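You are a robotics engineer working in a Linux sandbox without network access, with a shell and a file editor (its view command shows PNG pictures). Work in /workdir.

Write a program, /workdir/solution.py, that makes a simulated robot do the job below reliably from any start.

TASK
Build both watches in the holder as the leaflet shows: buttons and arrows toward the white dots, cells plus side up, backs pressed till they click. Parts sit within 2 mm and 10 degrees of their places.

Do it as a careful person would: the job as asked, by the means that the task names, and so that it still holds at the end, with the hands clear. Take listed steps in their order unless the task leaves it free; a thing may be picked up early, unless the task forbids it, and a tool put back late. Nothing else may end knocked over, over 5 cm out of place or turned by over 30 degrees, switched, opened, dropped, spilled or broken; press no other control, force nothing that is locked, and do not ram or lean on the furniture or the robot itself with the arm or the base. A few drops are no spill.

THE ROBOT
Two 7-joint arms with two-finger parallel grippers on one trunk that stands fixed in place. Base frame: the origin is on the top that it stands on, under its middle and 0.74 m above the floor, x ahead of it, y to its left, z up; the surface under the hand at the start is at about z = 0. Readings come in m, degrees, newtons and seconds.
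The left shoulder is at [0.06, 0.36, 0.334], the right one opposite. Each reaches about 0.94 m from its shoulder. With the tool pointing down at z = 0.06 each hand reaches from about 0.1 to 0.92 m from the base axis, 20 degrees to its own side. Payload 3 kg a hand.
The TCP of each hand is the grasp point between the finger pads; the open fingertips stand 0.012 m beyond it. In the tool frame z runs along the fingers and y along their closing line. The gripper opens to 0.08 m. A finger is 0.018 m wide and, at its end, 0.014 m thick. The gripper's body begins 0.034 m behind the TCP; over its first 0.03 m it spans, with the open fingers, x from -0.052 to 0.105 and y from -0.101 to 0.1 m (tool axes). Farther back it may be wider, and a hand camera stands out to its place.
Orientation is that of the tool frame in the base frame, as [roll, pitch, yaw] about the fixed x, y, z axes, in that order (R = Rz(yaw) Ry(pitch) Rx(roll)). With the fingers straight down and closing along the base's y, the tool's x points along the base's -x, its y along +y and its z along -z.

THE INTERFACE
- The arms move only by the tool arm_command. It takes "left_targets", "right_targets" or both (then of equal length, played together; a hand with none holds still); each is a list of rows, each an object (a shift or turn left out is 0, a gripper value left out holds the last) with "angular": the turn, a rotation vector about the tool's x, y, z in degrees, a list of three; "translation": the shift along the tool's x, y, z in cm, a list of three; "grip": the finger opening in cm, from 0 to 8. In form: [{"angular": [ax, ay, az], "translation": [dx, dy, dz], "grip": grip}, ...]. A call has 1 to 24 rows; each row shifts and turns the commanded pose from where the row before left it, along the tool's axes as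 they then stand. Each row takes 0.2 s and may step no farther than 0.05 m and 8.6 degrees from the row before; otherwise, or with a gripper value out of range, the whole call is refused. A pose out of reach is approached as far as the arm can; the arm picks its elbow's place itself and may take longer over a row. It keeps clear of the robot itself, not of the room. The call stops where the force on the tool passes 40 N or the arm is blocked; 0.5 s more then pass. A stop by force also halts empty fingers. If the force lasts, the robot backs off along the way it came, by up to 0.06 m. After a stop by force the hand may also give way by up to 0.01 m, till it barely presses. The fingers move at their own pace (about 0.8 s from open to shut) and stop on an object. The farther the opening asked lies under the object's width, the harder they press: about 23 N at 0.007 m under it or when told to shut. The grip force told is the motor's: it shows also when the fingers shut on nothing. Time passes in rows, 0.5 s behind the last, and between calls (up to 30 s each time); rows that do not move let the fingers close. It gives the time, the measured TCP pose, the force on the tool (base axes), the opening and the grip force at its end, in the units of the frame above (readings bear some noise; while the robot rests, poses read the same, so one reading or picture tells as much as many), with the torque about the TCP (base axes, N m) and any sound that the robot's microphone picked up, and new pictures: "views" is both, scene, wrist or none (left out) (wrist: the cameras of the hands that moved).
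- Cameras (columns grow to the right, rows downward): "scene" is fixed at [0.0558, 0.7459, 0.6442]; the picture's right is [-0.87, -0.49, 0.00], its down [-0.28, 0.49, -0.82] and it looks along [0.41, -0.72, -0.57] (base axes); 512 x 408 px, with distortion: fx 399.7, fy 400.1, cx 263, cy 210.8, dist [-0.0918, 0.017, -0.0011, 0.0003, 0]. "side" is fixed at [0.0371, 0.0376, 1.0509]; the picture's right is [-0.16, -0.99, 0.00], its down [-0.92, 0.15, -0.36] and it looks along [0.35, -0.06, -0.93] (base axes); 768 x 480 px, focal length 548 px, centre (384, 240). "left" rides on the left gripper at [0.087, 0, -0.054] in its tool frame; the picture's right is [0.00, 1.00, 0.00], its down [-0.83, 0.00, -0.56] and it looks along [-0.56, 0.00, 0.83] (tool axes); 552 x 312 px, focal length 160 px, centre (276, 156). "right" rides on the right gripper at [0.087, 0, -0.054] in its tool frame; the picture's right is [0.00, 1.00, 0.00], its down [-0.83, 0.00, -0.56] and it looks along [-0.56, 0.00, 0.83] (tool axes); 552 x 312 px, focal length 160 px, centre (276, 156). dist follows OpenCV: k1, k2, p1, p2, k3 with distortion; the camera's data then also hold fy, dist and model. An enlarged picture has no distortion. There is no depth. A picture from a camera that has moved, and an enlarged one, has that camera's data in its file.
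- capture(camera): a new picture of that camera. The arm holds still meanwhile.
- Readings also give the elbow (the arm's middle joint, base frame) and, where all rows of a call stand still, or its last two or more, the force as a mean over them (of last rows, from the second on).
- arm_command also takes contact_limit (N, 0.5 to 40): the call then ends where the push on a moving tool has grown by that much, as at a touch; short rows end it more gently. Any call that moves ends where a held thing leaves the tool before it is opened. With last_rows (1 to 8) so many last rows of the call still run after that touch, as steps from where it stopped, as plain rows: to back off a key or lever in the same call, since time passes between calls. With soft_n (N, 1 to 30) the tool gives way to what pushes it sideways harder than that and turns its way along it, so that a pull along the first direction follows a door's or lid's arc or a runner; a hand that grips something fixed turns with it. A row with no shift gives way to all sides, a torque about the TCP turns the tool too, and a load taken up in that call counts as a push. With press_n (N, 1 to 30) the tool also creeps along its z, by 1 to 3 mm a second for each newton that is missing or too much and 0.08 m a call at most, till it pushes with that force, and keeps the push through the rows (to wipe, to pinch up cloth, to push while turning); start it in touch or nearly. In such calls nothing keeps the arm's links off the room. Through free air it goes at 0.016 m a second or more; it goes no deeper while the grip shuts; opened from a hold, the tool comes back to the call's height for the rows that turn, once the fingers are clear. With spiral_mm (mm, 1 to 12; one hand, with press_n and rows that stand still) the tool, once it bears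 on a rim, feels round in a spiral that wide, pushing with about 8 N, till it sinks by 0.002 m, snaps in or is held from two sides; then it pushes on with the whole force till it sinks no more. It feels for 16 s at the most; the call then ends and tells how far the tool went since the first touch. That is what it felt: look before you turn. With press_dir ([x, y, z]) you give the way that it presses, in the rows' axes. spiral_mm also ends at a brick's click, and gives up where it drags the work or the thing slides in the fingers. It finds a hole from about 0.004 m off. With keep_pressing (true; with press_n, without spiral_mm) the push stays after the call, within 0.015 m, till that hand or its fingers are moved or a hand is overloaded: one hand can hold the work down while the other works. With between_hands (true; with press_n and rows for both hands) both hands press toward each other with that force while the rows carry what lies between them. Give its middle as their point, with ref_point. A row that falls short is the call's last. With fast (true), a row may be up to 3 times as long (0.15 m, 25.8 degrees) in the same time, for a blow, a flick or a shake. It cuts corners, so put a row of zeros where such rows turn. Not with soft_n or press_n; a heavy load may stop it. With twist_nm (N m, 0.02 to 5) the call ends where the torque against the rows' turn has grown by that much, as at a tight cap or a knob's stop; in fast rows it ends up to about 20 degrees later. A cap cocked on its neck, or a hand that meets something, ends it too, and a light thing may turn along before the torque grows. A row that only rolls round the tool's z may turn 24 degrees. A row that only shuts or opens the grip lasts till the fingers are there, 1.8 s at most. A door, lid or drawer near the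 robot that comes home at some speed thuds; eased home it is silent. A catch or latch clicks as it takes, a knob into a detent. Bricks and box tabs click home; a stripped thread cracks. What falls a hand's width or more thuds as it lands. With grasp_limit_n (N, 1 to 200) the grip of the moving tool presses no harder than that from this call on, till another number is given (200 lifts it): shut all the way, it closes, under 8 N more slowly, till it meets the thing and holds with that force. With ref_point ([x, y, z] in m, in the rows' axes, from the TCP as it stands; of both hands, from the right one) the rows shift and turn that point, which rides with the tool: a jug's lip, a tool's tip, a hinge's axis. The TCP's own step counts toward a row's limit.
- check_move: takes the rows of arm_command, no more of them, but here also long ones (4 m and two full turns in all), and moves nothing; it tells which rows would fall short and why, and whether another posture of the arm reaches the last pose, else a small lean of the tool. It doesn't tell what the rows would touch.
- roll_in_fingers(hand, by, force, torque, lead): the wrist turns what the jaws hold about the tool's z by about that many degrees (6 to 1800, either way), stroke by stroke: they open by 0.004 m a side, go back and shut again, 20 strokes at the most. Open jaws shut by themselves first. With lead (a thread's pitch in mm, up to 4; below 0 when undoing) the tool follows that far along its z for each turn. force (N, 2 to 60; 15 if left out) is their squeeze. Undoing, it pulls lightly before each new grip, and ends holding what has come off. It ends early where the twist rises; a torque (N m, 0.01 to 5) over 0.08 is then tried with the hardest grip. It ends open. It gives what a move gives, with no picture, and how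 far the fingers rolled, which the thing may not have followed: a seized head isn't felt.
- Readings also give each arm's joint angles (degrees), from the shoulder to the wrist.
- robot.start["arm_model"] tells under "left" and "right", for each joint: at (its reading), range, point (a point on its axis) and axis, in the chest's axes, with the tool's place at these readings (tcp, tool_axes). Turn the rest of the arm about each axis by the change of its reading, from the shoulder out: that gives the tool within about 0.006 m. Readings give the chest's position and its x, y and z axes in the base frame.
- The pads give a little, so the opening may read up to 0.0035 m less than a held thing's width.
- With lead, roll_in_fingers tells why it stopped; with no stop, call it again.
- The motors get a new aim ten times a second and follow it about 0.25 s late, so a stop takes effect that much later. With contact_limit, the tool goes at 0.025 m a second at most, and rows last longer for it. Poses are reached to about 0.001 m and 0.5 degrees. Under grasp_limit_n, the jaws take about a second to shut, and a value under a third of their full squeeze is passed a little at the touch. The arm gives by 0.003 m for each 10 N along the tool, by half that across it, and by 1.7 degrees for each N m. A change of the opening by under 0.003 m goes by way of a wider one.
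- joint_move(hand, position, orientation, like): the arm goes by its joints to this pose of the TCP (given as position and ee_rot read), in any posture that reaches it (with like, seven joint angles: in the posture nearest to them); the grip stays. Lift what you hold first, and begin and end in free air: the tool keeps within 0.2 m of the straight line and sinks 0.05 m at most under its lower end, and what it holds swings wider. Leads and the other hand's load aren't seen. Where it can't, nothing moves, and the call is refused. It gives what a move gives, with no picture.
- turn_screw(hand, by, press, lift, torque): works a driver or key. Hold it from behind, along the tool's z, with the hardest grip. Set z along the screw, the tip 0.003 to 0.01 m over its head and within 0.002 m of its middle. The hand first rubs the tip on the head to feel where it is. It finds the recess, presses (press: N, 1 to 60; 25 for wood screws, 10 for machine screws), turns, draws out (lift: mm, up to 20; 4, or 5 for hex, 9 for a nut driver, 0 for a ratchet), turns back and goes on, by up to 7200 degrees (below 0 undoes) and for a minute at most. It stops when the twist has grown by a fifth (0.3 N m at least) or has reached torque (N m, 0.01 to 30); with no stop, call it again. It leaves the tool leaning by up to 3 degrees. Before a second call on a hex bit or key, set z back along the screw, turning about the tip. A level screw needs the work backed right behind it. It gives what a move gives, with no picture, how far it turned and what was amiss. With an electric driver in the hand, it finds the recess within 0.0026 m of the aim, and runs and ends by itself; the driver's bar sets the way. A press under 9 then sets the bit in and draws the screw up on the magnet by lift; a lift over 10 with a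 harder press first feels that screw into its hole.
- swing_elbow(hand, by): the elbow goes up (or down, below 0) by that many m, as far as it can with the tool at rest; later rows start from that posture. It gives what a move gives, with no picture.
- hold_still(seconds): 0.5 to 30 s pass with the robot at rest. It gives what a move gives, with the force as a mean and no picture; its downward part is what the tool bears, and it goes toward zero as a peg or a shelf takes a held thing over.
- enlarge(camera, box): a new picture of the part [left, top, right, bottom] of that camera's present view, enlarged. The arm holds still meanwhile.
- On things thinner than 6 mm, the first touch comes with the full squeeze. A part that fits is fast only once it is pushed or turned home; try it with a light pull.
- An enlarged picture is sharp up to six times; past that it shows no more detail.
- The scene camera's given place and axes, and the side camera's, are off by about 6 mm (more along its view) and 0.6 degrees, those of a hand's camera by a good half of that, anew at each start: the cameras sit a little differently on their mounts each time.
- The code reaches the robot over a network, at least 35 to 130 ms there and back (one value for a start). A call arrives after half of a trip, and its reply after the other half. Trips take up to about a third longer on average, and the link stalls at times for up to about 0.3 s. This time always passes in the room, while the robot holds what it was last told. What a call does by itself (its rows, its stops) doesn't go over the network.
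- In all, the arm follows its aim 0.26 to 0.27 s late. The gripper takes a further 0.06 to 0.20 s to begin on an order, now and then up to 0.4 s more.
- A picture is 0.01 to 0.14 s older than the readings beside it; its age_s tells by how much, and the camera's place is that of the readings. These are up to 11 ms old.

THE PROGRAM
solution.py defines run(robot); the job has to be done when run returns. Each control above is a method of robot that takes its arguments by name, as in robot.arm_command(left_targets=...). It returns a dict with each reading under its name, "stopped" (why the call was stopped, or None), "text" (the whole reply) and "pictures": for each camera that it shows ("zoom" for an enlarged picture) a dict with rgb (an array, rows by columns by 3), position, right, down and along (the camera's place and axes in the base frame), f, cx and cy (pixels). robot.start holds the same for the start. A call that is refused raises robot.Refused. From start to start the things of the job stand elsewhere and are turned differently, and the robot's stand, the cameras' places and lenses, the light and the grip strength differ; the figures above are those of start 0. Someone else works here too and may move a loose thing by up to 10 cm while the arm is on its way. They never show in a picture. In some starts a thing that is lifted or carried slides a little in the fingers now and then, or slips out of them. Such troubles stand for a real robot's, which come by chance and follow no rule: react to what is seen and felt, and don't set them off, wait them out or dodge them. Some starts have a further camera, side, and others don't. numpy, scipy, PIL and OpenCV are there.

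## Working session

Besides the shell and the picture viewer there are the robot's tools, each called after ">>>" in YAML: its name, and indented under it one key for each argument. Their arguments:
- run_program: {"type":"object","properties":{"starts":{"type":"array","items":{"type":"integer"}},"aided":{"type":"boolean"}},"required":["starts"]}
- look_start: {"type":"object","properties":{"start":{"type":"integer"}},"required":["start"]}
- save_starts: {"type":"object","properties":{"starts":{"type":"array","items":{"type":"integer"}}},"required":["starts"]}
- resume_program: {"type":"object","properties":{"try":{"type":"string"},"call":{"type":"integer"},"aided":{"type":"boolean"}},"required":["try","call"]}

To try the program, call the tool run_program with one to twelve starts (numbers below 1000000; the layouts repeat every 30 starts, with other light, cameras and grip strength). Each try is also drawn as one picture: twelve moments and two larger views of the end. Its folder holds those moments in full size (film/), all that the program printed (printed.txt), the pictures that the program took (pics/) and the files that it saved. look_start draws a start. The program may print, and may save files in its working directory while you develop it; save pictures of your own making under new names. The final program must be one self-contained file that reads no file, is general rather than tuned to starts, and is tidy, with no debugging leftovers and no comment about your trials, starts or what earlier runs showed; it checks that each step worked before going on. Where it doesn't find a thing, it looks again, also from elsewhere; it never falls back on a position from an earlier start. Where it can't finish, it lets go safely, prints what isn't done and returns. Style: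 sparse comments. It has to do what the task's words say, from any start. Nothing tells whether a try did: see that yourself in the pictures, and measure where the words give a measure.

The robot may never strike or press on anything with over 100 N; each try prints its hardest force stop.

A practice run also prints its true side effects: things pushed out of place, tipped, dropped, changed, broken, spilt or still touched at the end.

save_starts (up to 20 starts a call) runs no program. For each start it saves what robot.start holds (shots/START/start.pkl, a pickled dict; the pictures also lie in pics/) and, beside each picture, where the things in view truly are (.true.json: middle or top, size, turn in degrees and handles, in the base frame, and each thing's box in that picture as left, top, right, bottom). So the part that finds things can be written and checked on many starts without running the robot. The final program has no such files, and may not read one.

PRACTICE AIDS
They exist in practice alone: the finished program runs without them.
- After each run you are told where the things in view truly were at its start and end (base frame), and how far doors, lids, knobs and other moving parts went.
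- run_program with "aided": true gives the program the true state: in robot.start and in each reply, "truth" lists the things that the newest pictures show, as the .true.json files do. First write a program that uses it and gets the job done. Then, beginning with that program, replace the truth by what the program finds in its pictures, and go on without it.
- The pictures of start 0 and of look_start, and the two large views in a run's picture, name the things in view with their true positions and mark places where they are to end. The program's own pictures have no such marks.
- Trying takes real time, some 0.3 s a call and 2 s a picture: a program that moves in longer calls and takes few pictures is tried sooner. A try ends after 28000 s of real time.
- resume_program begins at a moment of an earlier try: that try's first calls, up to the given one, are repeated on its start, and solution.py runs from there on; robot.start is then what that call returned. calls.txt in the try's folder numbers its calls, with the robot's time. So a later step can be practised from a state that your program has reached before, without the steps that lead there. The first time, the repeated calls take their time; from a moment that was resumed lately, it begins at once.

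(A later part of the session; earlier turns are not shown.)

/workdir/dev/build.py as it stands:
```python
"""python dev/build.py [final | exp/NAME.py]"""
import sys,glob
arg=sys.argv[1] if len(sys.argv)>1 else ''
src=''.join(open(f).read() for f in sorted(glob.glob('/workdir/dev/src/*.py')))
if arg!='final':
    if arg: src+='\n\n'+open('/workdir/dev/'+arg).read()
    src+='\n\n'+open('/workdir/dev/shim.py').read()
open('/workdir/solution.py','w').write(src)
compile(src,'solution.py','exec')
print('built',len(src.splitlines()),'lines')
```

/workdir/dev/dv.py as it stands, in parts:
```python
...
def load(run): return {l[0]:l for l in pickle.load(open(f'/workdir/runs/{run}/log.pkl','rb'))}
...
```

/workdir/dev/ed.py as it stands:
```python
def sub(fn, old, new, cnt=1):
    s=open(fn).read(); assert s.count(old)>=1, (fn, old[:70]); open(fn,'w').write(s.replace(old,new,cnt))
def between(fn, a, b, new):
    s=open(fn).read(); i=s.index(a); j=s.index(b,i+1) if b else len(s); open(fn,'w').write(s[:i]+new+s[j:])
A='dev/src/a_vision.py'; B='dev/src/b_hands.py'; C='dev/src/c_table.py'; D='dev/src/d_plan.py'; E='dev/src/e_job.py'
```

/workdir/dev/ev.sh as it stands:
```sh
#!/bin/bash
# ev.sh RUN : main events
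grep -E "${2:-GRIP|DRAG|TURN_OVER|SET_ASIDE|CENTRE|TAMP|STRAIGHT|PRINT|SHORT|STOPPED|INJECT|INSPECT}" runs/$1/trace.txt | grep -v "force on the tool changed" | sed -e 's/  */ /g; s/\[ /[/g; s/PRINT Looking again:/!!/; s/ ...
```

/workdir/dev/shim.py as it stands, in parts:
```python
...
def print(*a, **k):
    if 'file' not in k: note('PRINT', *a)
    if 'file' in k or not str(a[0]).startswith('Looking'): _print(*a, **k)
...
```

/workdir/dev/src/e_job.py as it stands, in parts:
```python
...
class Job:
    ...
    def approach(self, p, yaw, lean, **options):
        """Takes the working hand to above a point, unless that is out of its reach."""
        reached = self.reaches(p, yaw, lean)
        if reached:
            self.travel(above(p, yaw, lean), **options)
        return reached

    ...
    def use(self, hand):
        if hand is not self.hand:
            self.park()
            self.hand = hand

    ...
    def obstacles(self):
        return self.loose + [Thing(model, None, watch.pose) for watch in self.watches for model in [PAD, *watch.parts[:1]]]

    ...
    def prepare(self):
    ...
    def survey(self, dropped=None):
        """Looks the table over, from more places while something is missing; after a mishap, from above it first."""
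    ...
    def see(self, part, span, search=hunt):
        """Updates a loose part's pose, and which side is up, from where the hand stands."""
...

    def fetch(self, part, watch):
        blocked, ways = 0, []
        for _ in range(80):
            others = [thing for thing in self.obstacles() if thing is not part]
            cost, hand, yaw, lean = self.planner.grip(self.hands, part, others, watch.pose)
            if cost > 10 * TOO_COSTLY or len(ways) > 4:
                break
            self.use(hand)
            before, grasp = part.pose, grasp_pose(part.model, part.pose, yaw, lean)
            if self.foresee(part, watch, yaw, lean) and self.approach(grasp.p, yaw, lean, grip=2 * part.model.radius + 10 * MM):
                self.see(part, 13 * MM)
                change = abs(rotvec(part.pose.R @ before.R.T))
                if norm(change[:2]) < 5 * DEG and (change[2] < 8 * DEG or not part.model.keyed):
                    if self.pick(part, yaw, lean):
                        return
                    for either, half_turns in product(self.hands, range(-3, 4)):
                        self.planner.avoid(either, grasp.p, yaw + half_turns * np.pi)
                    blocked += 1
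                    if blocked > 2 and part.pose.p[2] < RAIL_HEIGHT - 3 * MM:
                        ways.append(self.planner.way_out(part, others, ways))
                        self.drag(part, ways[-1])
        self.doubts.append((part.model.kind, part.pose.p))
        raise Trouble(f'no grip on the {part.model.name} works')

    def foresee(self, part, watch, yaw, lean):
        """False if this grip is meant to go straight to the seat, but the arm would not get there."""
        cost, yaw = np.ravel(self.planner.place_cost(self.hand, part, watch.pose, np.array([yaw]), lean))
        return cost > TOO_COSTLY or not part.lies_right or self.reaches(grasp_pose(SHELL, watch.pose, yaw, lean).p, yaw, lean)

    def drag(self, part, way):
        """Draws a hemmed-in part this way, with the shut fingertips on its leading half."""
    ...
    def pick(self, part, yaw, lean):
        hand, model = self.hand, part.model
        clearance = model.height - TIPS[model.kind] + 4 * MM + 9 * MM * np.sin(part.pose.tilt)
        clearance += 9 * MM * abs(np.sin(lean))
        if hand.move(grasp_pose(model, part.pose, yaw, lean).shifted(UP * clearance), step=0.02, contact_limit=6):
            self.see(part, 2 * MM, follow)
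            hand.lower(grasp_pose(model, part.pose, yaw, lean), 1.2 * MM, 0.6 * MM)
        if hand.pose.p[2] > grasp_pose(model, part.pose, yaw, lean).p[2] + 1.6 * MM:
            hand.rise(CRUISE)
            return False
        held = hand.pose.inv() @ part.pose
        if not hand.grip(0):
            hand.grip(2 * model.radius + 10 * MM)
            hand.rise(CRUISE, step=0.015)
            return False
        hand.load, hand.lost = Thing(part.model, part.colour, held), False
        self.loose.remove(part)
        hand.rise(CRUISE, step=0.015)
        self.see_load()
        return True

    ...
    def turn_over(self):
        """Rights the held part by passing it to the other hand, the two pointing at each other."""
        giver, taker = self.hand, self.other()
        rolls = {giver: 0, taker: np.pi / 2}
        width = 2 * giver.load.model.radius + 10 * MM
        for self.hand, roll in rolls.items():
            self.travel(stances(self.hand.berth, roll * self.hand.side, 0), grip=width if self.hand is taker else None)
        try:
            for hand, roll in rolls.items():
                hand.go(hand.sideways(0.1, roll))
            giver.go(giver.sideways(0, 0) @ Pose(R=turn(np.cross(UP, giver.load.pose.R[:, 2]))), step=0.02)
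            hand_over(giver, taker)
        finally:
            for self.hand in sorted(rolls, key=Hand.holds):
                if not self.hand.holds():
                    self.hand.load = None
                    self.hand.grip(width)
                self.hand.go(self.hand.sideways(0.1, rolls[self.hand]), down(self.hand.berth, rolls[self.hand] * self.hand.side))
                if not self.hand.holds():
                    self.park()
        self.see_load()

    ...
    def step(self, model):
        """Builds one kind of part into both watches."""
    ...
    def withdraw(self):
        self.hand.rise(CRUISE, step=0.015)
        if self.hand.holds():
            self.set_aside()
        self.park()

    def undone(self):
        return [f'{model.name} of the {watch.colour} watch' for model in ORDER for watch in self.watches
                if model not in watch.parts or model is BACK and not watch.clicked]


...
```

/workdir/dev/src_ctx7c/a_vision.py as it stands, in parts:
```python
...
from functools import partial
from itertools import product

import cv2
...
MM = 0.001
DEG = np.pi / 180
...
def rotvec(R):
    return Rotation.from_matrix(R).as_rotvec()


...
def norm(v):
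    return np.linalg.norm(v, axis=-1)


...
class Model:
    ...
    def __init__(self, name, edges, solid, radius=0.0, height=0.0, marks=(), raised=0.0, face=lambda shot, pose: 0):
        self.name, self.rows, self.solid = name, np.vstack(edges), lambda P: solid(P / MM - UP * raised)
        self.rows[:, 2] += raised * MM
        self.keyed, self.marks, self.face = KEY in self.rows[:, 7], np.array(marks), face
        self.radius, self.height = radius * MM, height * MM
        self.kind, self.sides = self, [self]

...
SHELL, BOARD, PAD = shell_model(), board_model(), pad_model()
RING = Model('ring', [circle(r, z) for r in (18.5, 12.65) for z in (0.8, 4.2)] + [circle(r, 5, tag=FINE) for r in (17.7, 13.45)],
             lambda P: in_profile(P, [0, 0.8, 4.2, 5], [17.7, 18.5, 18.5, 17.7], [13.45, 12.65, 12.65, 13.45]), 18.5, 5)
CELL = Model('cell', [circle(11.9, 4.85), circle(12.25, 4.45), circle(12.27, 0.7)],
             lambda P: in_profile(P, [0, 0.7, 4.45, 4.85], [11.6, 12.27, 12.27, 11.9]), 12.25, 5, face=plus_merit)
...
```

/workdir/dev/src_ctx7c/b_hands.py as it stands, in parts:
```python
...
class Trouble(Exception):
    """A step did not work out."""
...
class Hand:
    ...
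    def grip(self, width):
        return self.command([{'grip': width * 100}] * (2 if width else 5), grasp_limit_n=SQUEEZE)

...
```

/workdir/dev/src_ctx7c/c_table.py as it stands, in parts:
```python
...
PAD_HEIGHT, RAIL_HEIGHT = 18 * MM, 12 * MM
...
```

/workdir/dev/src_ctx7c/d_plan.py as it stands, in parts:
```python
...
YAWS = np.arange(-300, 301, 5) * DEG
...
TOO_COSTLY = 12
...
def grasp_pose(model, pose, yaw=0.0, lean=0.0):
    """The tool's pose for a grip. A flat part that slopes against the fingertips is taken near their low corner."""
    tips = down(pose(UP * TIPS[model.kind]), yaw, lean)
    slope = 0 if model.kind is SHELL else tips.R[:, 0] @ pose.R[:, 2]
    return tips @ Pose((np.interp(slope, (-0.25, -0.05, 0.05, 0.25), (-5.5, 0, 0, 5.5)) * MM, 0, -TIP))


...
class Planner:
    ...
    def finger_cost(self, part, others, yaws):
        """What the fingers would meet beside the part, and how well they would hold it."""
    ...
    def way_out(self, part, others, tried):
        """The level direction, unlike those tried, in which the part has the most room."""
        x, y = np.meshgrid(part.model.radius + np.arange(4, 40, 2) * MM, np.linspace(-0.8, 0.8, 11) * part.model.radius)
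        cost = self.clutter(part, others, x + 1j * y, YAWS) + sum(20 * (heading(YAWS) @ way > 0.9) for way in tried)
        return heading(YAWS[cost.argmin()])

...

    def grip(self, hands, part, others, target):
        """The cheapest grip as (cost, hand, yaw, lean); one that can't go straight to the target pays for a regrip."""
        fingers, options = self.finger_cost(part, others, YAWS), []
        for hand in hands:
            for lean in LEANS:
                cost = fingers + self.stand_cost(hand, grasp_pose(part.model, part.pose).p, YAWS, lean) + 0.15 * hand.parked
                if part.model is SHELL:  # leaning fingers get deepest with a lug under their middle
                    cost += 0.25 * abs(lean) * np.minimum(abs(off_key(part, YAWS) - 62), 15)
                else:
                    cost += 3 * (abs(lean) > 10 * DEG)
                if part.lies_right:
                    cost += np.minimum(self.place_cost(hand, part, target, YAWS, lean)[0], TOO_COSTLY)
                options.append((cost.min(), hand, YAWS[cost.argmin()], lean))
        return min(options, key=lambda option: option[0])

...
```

View /workdir/view/a.png

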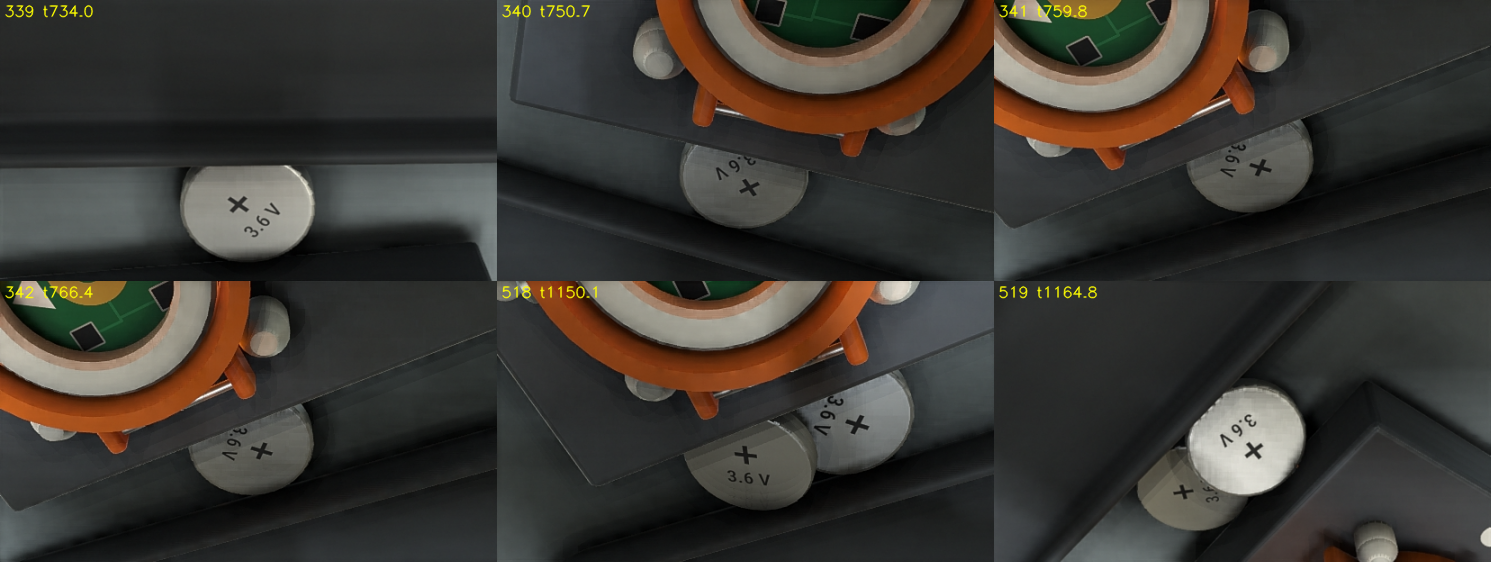

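```bash
cd /workdir && python - <<'E'
import sys; sys.path.insert(0,'dev')
from ed import *
sub(D,"    def grip(self, hands, part, others, target):","    def grip(self, hands, part, others, target, blocked):")
sub(D,"""        fingers, options = self.finger_cost(part, others, YAWS), []
""","""        fingers, options = self.finger_cost(part, others, YAWS), []
        for yaw in blocked:
            fingers += 6 * np.exp(-(np.sin(YAWS - yaw) / (9 * DEG)) ** 2)
""")
between(E,"    def fetch(","    def foresee(",'''    def fetch(self, part, watch):
        """Gets the part into a hand, by other grips and by dragging it clear if the fingers are blocked."""
        blocked, ways = [], []
        for _ in range(80):
            others = [thing for thing in self.obstacles() if thing is not part]
            cost, hand, yaw, lean = self.planner.grip(self.hands, part, others, watch.pose, blocked)
            if cost > 10 * TOO_COSTLY or len(blocked) > 7:
                break
            self.use(hand)
            before, grasp = part.pose, grasp_pose(part.model, part.pose, yaw, lean)
            if not (self.foresee(part, watch, yaw, lean) and self.approach(grasp.p, yaw, lean, grip=part.model.opening)):
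                continue
            self.see(part, 13 * MM)
            change = abs(rotvec(part.pose.R @ before.R.T))
            if norm(change[:2]) > 5 * DEG or change[2] > 8 * DEG and part.model.keyed:
                continue
            if self.pick(part, yaw, lean):
                return
            blocked.append(yaw)
            if len(blocked) > 2 and part.pose.p[2] < RAIL_HEIGHT - 3 * MM:
                ways.append(self.planner.way_out(part, others, ways))
                self.drag(part, ways[-1])
                if norm((part.pose.p - before.p)[:2]) > 12 * MM:
                    blocked, ways = [], [-ways[-1]]
        self.doubts.append((part.model.kind, part.pose.p))
        raise Trouble(f'no grip on the {part.model.name} works')

''')
sub(A,"        self.radius, self.height = radius * MM, height * MM\n","        self.radius, self.height, self.opening = radius * MM, height * MM, (2 * radius + 10) * MM\n")
sub(E,"hand.grip(2 * model.radius + 10 * MM)","hand.grip(model.opening)")
sub(E,"        width = 2 * giver.load.model.radius + 10 * MM\n","        width = giver.load.model.opening\n")
sub(A,"from itertools import product\n","")
E
grep -n "product" dev/src/*.py; sed -i 's/P.grip(\[hand(1),hand(-1)\],p,\(.*\),pads\[c\])/P.grip([hand(1),hand(-1)],p,\1,pads[c],[])/' dev/plan30.py
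cat > dev/exp/r1.py <<'E'
def run(robot):
    job = Job(robot)
    job.watches[1].parts = [SHELL, BOARD, RING]; job.watches[0].parts = [SHELL, BOARD, RING]
    job.hand = job.hands[1]
    job.prepare(); job.survey(CELL)
    try:
        job.step(CELL)
    finally:
        job.withdraw()
    print(job.undone())
E
python dev/build.py exp/r1.py; sed -n 654,657p runs/030_start53/calls.txt
```

```text
built 1548 lines
654 725.3 s enlarge
655 726.3 s enlarge
656 727.3 s enlarge
657 729.4 s check_move
```

>>> resume_program:
  try: "030_start53"
  call: 656
  aided: true

```text
start 53: the program crashed; ended at 1795 s after 943 calls; force stops 0; side effects: none; picture: runs/031_start53/film.png
truly, at the start (base frame, m): twin case holder middle [0.33, -0.033, 0.013], turned -175.0 degrees; teal watch shell middle [0.242, 0.122, 0.007], turned -136.0 degrees; green display board middle [0.406, -0.15, 0.014], turned -65.0 degrees; white spacer ring middle [0.34, -0.151, 0.015], turned -90.0 degrees; coin cell middle [0.278, -0.151, 0.015], turned -90.0 degrees; orange watch shell middle [0.452, 0.353, 0.007], turned 139.0 degrees; green display board middle [0.406, -0.218, 0.014], turned -110.0 degrees; white spacer ring middle [0.34, -0.219, 0.015], turned -90.0 degrees; coin cell middle [0.278, -0.219, 0.015], turned -50.0 degrees; steel back cover middle [0.38, 0.2, 0.015], turned -102.0 degrees; steel back cover middle [0.286, 0.22, 0.015], turned -102.0 degrees; watch leaflet middle [0.606, -0.106, 0.133], turned -90.0 degrees; case tray middle [0.341, 0.245, 0.006], turned -102.0 degrees; movement tray middle [0.34, -0.185, 0.006], turned -90.0 degrees
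truly, at the end (base frame, m): twin case holder middle [0.33, -0.033, 0.013], turned -175.0 degrees; teal watch shell middle [0.374, -0.029, 0.025], turned -175.0 degrees; green display board middle [0.377, -0.029, 0.022], turned -176.0 degrees; white spacer ring middle [0.376, -0.029, 0.026], turned -103.0 degrees; coin cell middle [0.323, -0.089, 0.003], turned -131.0 degrees; orange watch shell middle [0.285, -0.036, 0.025], turned -173.0 degrees; green display board middle [0.287, -0.036, 0.022], turned -173.0 degrees; white spacer ring middle [0.286, -0.037, 0.026], turned -90.0 degrees; coin cell middle [0.286, -0.037, 0.026], turned -50.0 degrees; steel back cover middle [0.38, 0.2, 0.015], turned -102.0 degrees; steel back cover middle [0.286, 0.22, 0.015], turned -102.0 degrees
mishaps 11
sim 1795.0 real 1401 cpu 455 calls 943 pictures 613
Traceback (most recent call last):
  File "solution.py", line 1544, in run
    try: _run(spy)
         ~~~~^^^^^
  File "solution.py", line 1466, in run
    job.step(CELL)
    ~~~~~~~~^^^^^^
  File "solution.py", line 1422, in step
    self.advance(model)
    ~~~~~~~~~~~~^^^^^^^
  File "solution.py", line 1381, in advance
    self.fetch(part, self.target)
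    ~~~~~~~~~~^^^^^^^^^^^^^^^^^^^
  File "solution.py", line 1155, in fetch
    if self.pick(part, yaw, lean):
       ~~~~~~~~~^^^^^^^^^^^^^^^^^
  File "solution.py", line 1193, in pick
    self.see(part, 2 * MM, follow)
    ~~~~~~~~^^^^^^^^^^^^^^^^^^^^^^
  File "solution.py", line 1092, in see
    raise Trouble(f'the {model.name} is not where it was')
<run_path>.Trouble: the cell is not where it was
```

```bash
cd /workdir && W=112 dev/ev.sh 031_start53 "GRIP|DRAG|PRINT|(pick|drag)<.* False|PRESS" | head -44 | sed 's/ y[-0-9.]* t\[/ t[/; s/ F \[.*//'
```

```text
 757.1 c39 GRIP cell [293.5 -84.6 -13.5] t[-0.2 -0.3] cost 5.9 right yaw 90 lean 0
 771.6 c45 !! the cell is not where it was.
 834.2 c110 GRIP cell [278.9 -221.7 -2.6] t[-0.3 0.7] cost 0.1 left yaw -20 lean 0
 873.4 c136 GRIP cell [270.5 207.1 18. ] t[20. 23.] cost 0.4 right yaw 50 lean 0
 885.0 c141 !! the cell is not where it was.
 961.1 c219 GRIP cell [293.3 -84.7 -13.3] t[-0.2 -0.3] cost 5.8 left yaw -90 lean 0
 976.3 c225 move l pick<fetch False [293.5 -84.7 30.4] y-90 err [1. -0.1 7.6] w35.0
 977.7 c226 GRIP cell [292.5 -84.6 1.7] t[0.3 0.3] cost 7.4 left yaw -75 lean 0
 984.1 c231 move l pick<fetch False [292.3 -84.9 30.4] y-75 err [0.2 0. 7.9] w35.0
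 985.5 c232 GRIP cell [292.1 -84.9 1.3] t[0.7 1.1] cost 7.9 left yaw -105 lean 0
 990.8 c237 move l pick<fetch False [291.9 -85.9 30.2] y-105 err [-0.4 0.6 9.4] w34.8
 999.5 c242 move l drag<fetch False [304.4 -87.2 17.3] y-95 err [-0.1 0.4 4.6] w0.0
1003.7 c243 PRESS 4 [array([335.7, -89.7, 17.3]), array([-1.4, 0.1, 3.2])]
1007.1 c246 DRAG 
1007.1 c246 GRIP cell [323. -88.1 -0.1] t[-0.4 -0. ] cost 3.2 left yaw -95 lean 0
1019.9 c251 move l pick<fetch False [322.3 -90.3 24.4] y-95 err [-0.6 -1.8 3.5] w33.9
1021.3 c252 GRIP cell [322.9 -88.4 -0.2] t[0.5 -0.7] cost 4.5 left yaw -80 lean 0
1028.0 c257 move l pick<fetch False [322.7 -89.2 24.5] y-80 err [-0.4 -0.9 3.6] w34.5
1029.4 c258 GRIP cell [323.1 -88.3 -0.1] t[-0. -0.2] cost 8.4 left yaw -110 lean 0
1034.8 c263 move l pick<fetch False [322.8 -90.4 30.2] y-110 err [1. 1.1 13.5] w34.0
1043.8 c268 move l drag<fetch False [333.7 -90.6 17.2] y-85 err [-0.3 -0.2 8.5] w0.0
1047.3 c271 DRAG 
1047.3 c271 GRIP cell [323. -89.4 -1.5] t[1.2 -0.3] cost 8.1 left yaw -65 lean 0
1059.4 c276 move l pick<fetch False [322.5 -88.1 30.2] y-65 err [-0.4 0.2 8.9] w34.4
1069.0 c281 move l drag<fetch False [322.2 -99.8 24.2] y-0 err [-0.6 0.7 11.1] w0.0
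1072.4 c284 DRAG 
1072.4 c284 GRIP cell [322.5 -88.3 0.3] t[1.3 -0.4] cost 9.1 left yaw 5 lean 0
1077.5 c289 move l pick<fetch False [322.2 -90.1 30.1] y5 err [-0.4 -1.1 8.8] w34.5
1086.0 c294 move l drag<fetch False [328.9 -99.1 24.3] y30 err [0.2 0.5 11.1] w0.2
1089.8 c297 DRAG 
1089.8 c297 GRIP cell [322.6 -88.7 0.2] t[1.6 0.1] cost 9.4 left yaw -90 lean 0
1100.3 c303 !! the cell is not where it was.
1170.8 c375 GRIP cell_u [352.7 182.4 36.7] t[18.5 12.1] cost 0.2 right yaw 35 lean 0
1176.0 c378 !! the cell is not where it was.
1196.1 c408 GRIP cell [362.7 163.8 34.1] t[15.6 27.2] cost 0.4 right yaw 60 lean 0
1206.9 c411 !! the cell is not where it was.
1289.9 c488 GRIP cell [324.4 -87.3 -10.9] t[-0. 0.2] cost 2.1 right yaw 95 lean 0
1303.9 c494 !! the cell is not where it was.
1388.7 c573 GRIP cell [61.7 260.8 32.3] t[13.5 21. ] cost 189.6 right yaw 95 lean -27
1388.7 c573 !! no grip on the cell works.
1470.6 c648 GRIP cell [49.4 -277.2 19.4] t[0. -1.] cost 2437.1 left yaw -85 lean -27
1470.6 c648 !! no grip on the cell works.
1498.4 c692 GRIP cell [370.9 197.6 -8.8] t[17.5 16.4] cost 9.7 right yaw 40 lean 0
1514.7 c695 !! the cell is not where it was.
```

```bash
cd /workdir && grep -E "scan<survey cell" runs/031_start53/trace.txt | sed 's/  */ /g' | awk '{s=$0; sub(/ moved.*/,"",s); n=split(s,a," "); if (a[n]>0.62) print s}' | cut -d' ' -f6- | awk '!/\[ ?6[0-9][0-9]|\[ ?5[0-9][0-9]/' | head -30; grep -E "see<(pick|fetch|drag) cell " runs/031_start53/trace.txt | sed 's/  */ /g; s/ moved.*//' | cut -d' ' -f4- | head -22
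```

```text
cell [293.5 -84.6 -13.5] y-0.0 t[-0.2 -0.3] 1.07
cell [ 278.8 -221.9 -2.8] y0.0 t[-0.4 0.8] 1.07
cell [292.3 -86.8 -11.2] y0.0 t[-0. 0.3] 1.15
cell [ 278.9 -221.7 -2.6] y0.0 t[-0.3 0.7] 1.10
cell [365.5 184.4 28.9] y-7.7 t[29.7 13.3] 0.70
cell_u [363.6 178.3 48.6] y-5.1 t[24.4 16.5] 0.72
cell [270.5 207.1 18. ] y-4.7 t[20. 23.] 0.74
cell_u [276.7 215.6 -2.7] y-3.3 t[17.7 16.2] 0.69
cell [ 54.4 281.5 -10.7] y2.2 t[-5.6 26.7] 0.66
cell_u [ 56.6 277.8 -3.9] y0.1 t[-5. 27.1] 0.71
cell [293.3 -84.7 -13.3] y-0.0 t[-0.2 -0.3] 1.07
cell [ 64.2 -275.9 22.4] y-4.3 t[26.2 14.6] 0.69
cell [370.1 186.6 37.7] y-0.0 t[-2.1 -1.7] 0.65
cell_u [364.5 180. 43.4] y-6.9 t[25.1 16.3] 0.72
cell [373. 216.6 11.6] y0.0 t[2.2 0.7] 0.64
cell [279.4 214.1 -7.4] y0.0 t[-0.2 1.7] 0.66
cell_u [262.9 193.8 50.4] y-5.1 t[26.2 19.8] 0.72
cell [ 60.6 266.8 21.9] y-0.2 t[ 7.4 15.8] 0.67
cell [292.1 -80.8 -6.8] y0.0 t[-0.1 0.2] 0.88
[321.2 -88.7 -11.7] y0.0 t[-0. -0.] 1.15
[269.6 204.3 23.7] y-4.3 t[19.5 24.8] 0.71
[270.6 200.8 27.8] y-3.5 t[17. 24.8] 0.71
[ 72.4 258.4 38. ] y2.1 t[-15.2 17.9] 0.64
[ 56.2 287.5 -21. ] y4.8 t[-18.8 25. ] 0.64
[350. 183.5 37.2] y-1.4 t[28.7 11.6] 0.70
[352.7 182.4 36.7] y-2.4 t[18.5 12.1] 0.71
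[324.6 -87.3 -11. ] y-0.0 t[0. 0.2] 1.10
[362.7 163.8 34.1] y-3.7 t[15.6 27.2] 0.73
[324.4 -87.3 -10.9] y-0.0 t[-0. 0.2] 1.10
[ 56.5 -273.1 10.6] y13.4 t[ 24.9 -25.6] 0.66
#29 see<pick cell [292.4 -84.8 -1.1] y0.0 t[-1. 0.9] 0.65
#80 see<pick cell [ 278.3 -218.9 11.8] y-0.0 t[ 0.3 -0.1] 1.09
see<pick cell [323.2 -90. -0.7] y-0.0 t[ 1.1 -1.7] 0.53
see<pick cell [323.1 -89. 0.5] y-0.1 t[ 0.8 -0.8] 0.60
see<pick cell [323.2 -88.2 -0.1] y0.0 t[-0.2 0. ] 0.66
```

```bash
cd /workdir; wc -l dev/src/*.py; ls; ls dev dev/exp
```

```text
  418 dev/src/a_vision.py
  166 dev/src/b_hands.py
  150 dev/src/c_table.py
  179 dev/src/d_plan.py
  544 dev/src/e_job.py
 1457 total
dev
pics
runs
shots
solution.py
start0
view
dev:
base.py
bias.py
bias2.py
build.py
cal1.py
cal2.py
cal3.py
cal4.py
cal5.py
cal6.py
cls.py
dv.py
ed.py
ev.sh
exp
faces.py
follow1.py
grid.py
holders.py
layouts.py
lv.py
meas.py
meas2.py
meas3.py
meas4.py
mount3.pkl
mv.py
near.py
picks.py
plan30.py
post.py
reach.py
s1.py
s2.py
s3.py
shares.py
shim.py
src
src_ctx4
src_ctx6
src_ctx7a
src_ctx7b
src_ctx7c
survey.py
t.sh
t1.py
t10.py
t11.py
t12.py
t13.py
t14.py
t2.py
t3.py
t4.py
t5.py
t6.py
t7.py
t8.py
t9.py
tr.sh
truth.py
tune.py
under.py
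under2.py
window.py
zs.py

dev/exp:
e1.py
e2.py
e3.py
e4.py
e6.py
e7.py
flip.py
h1.py
h2.py
inject.py
off.py
r1.py
```

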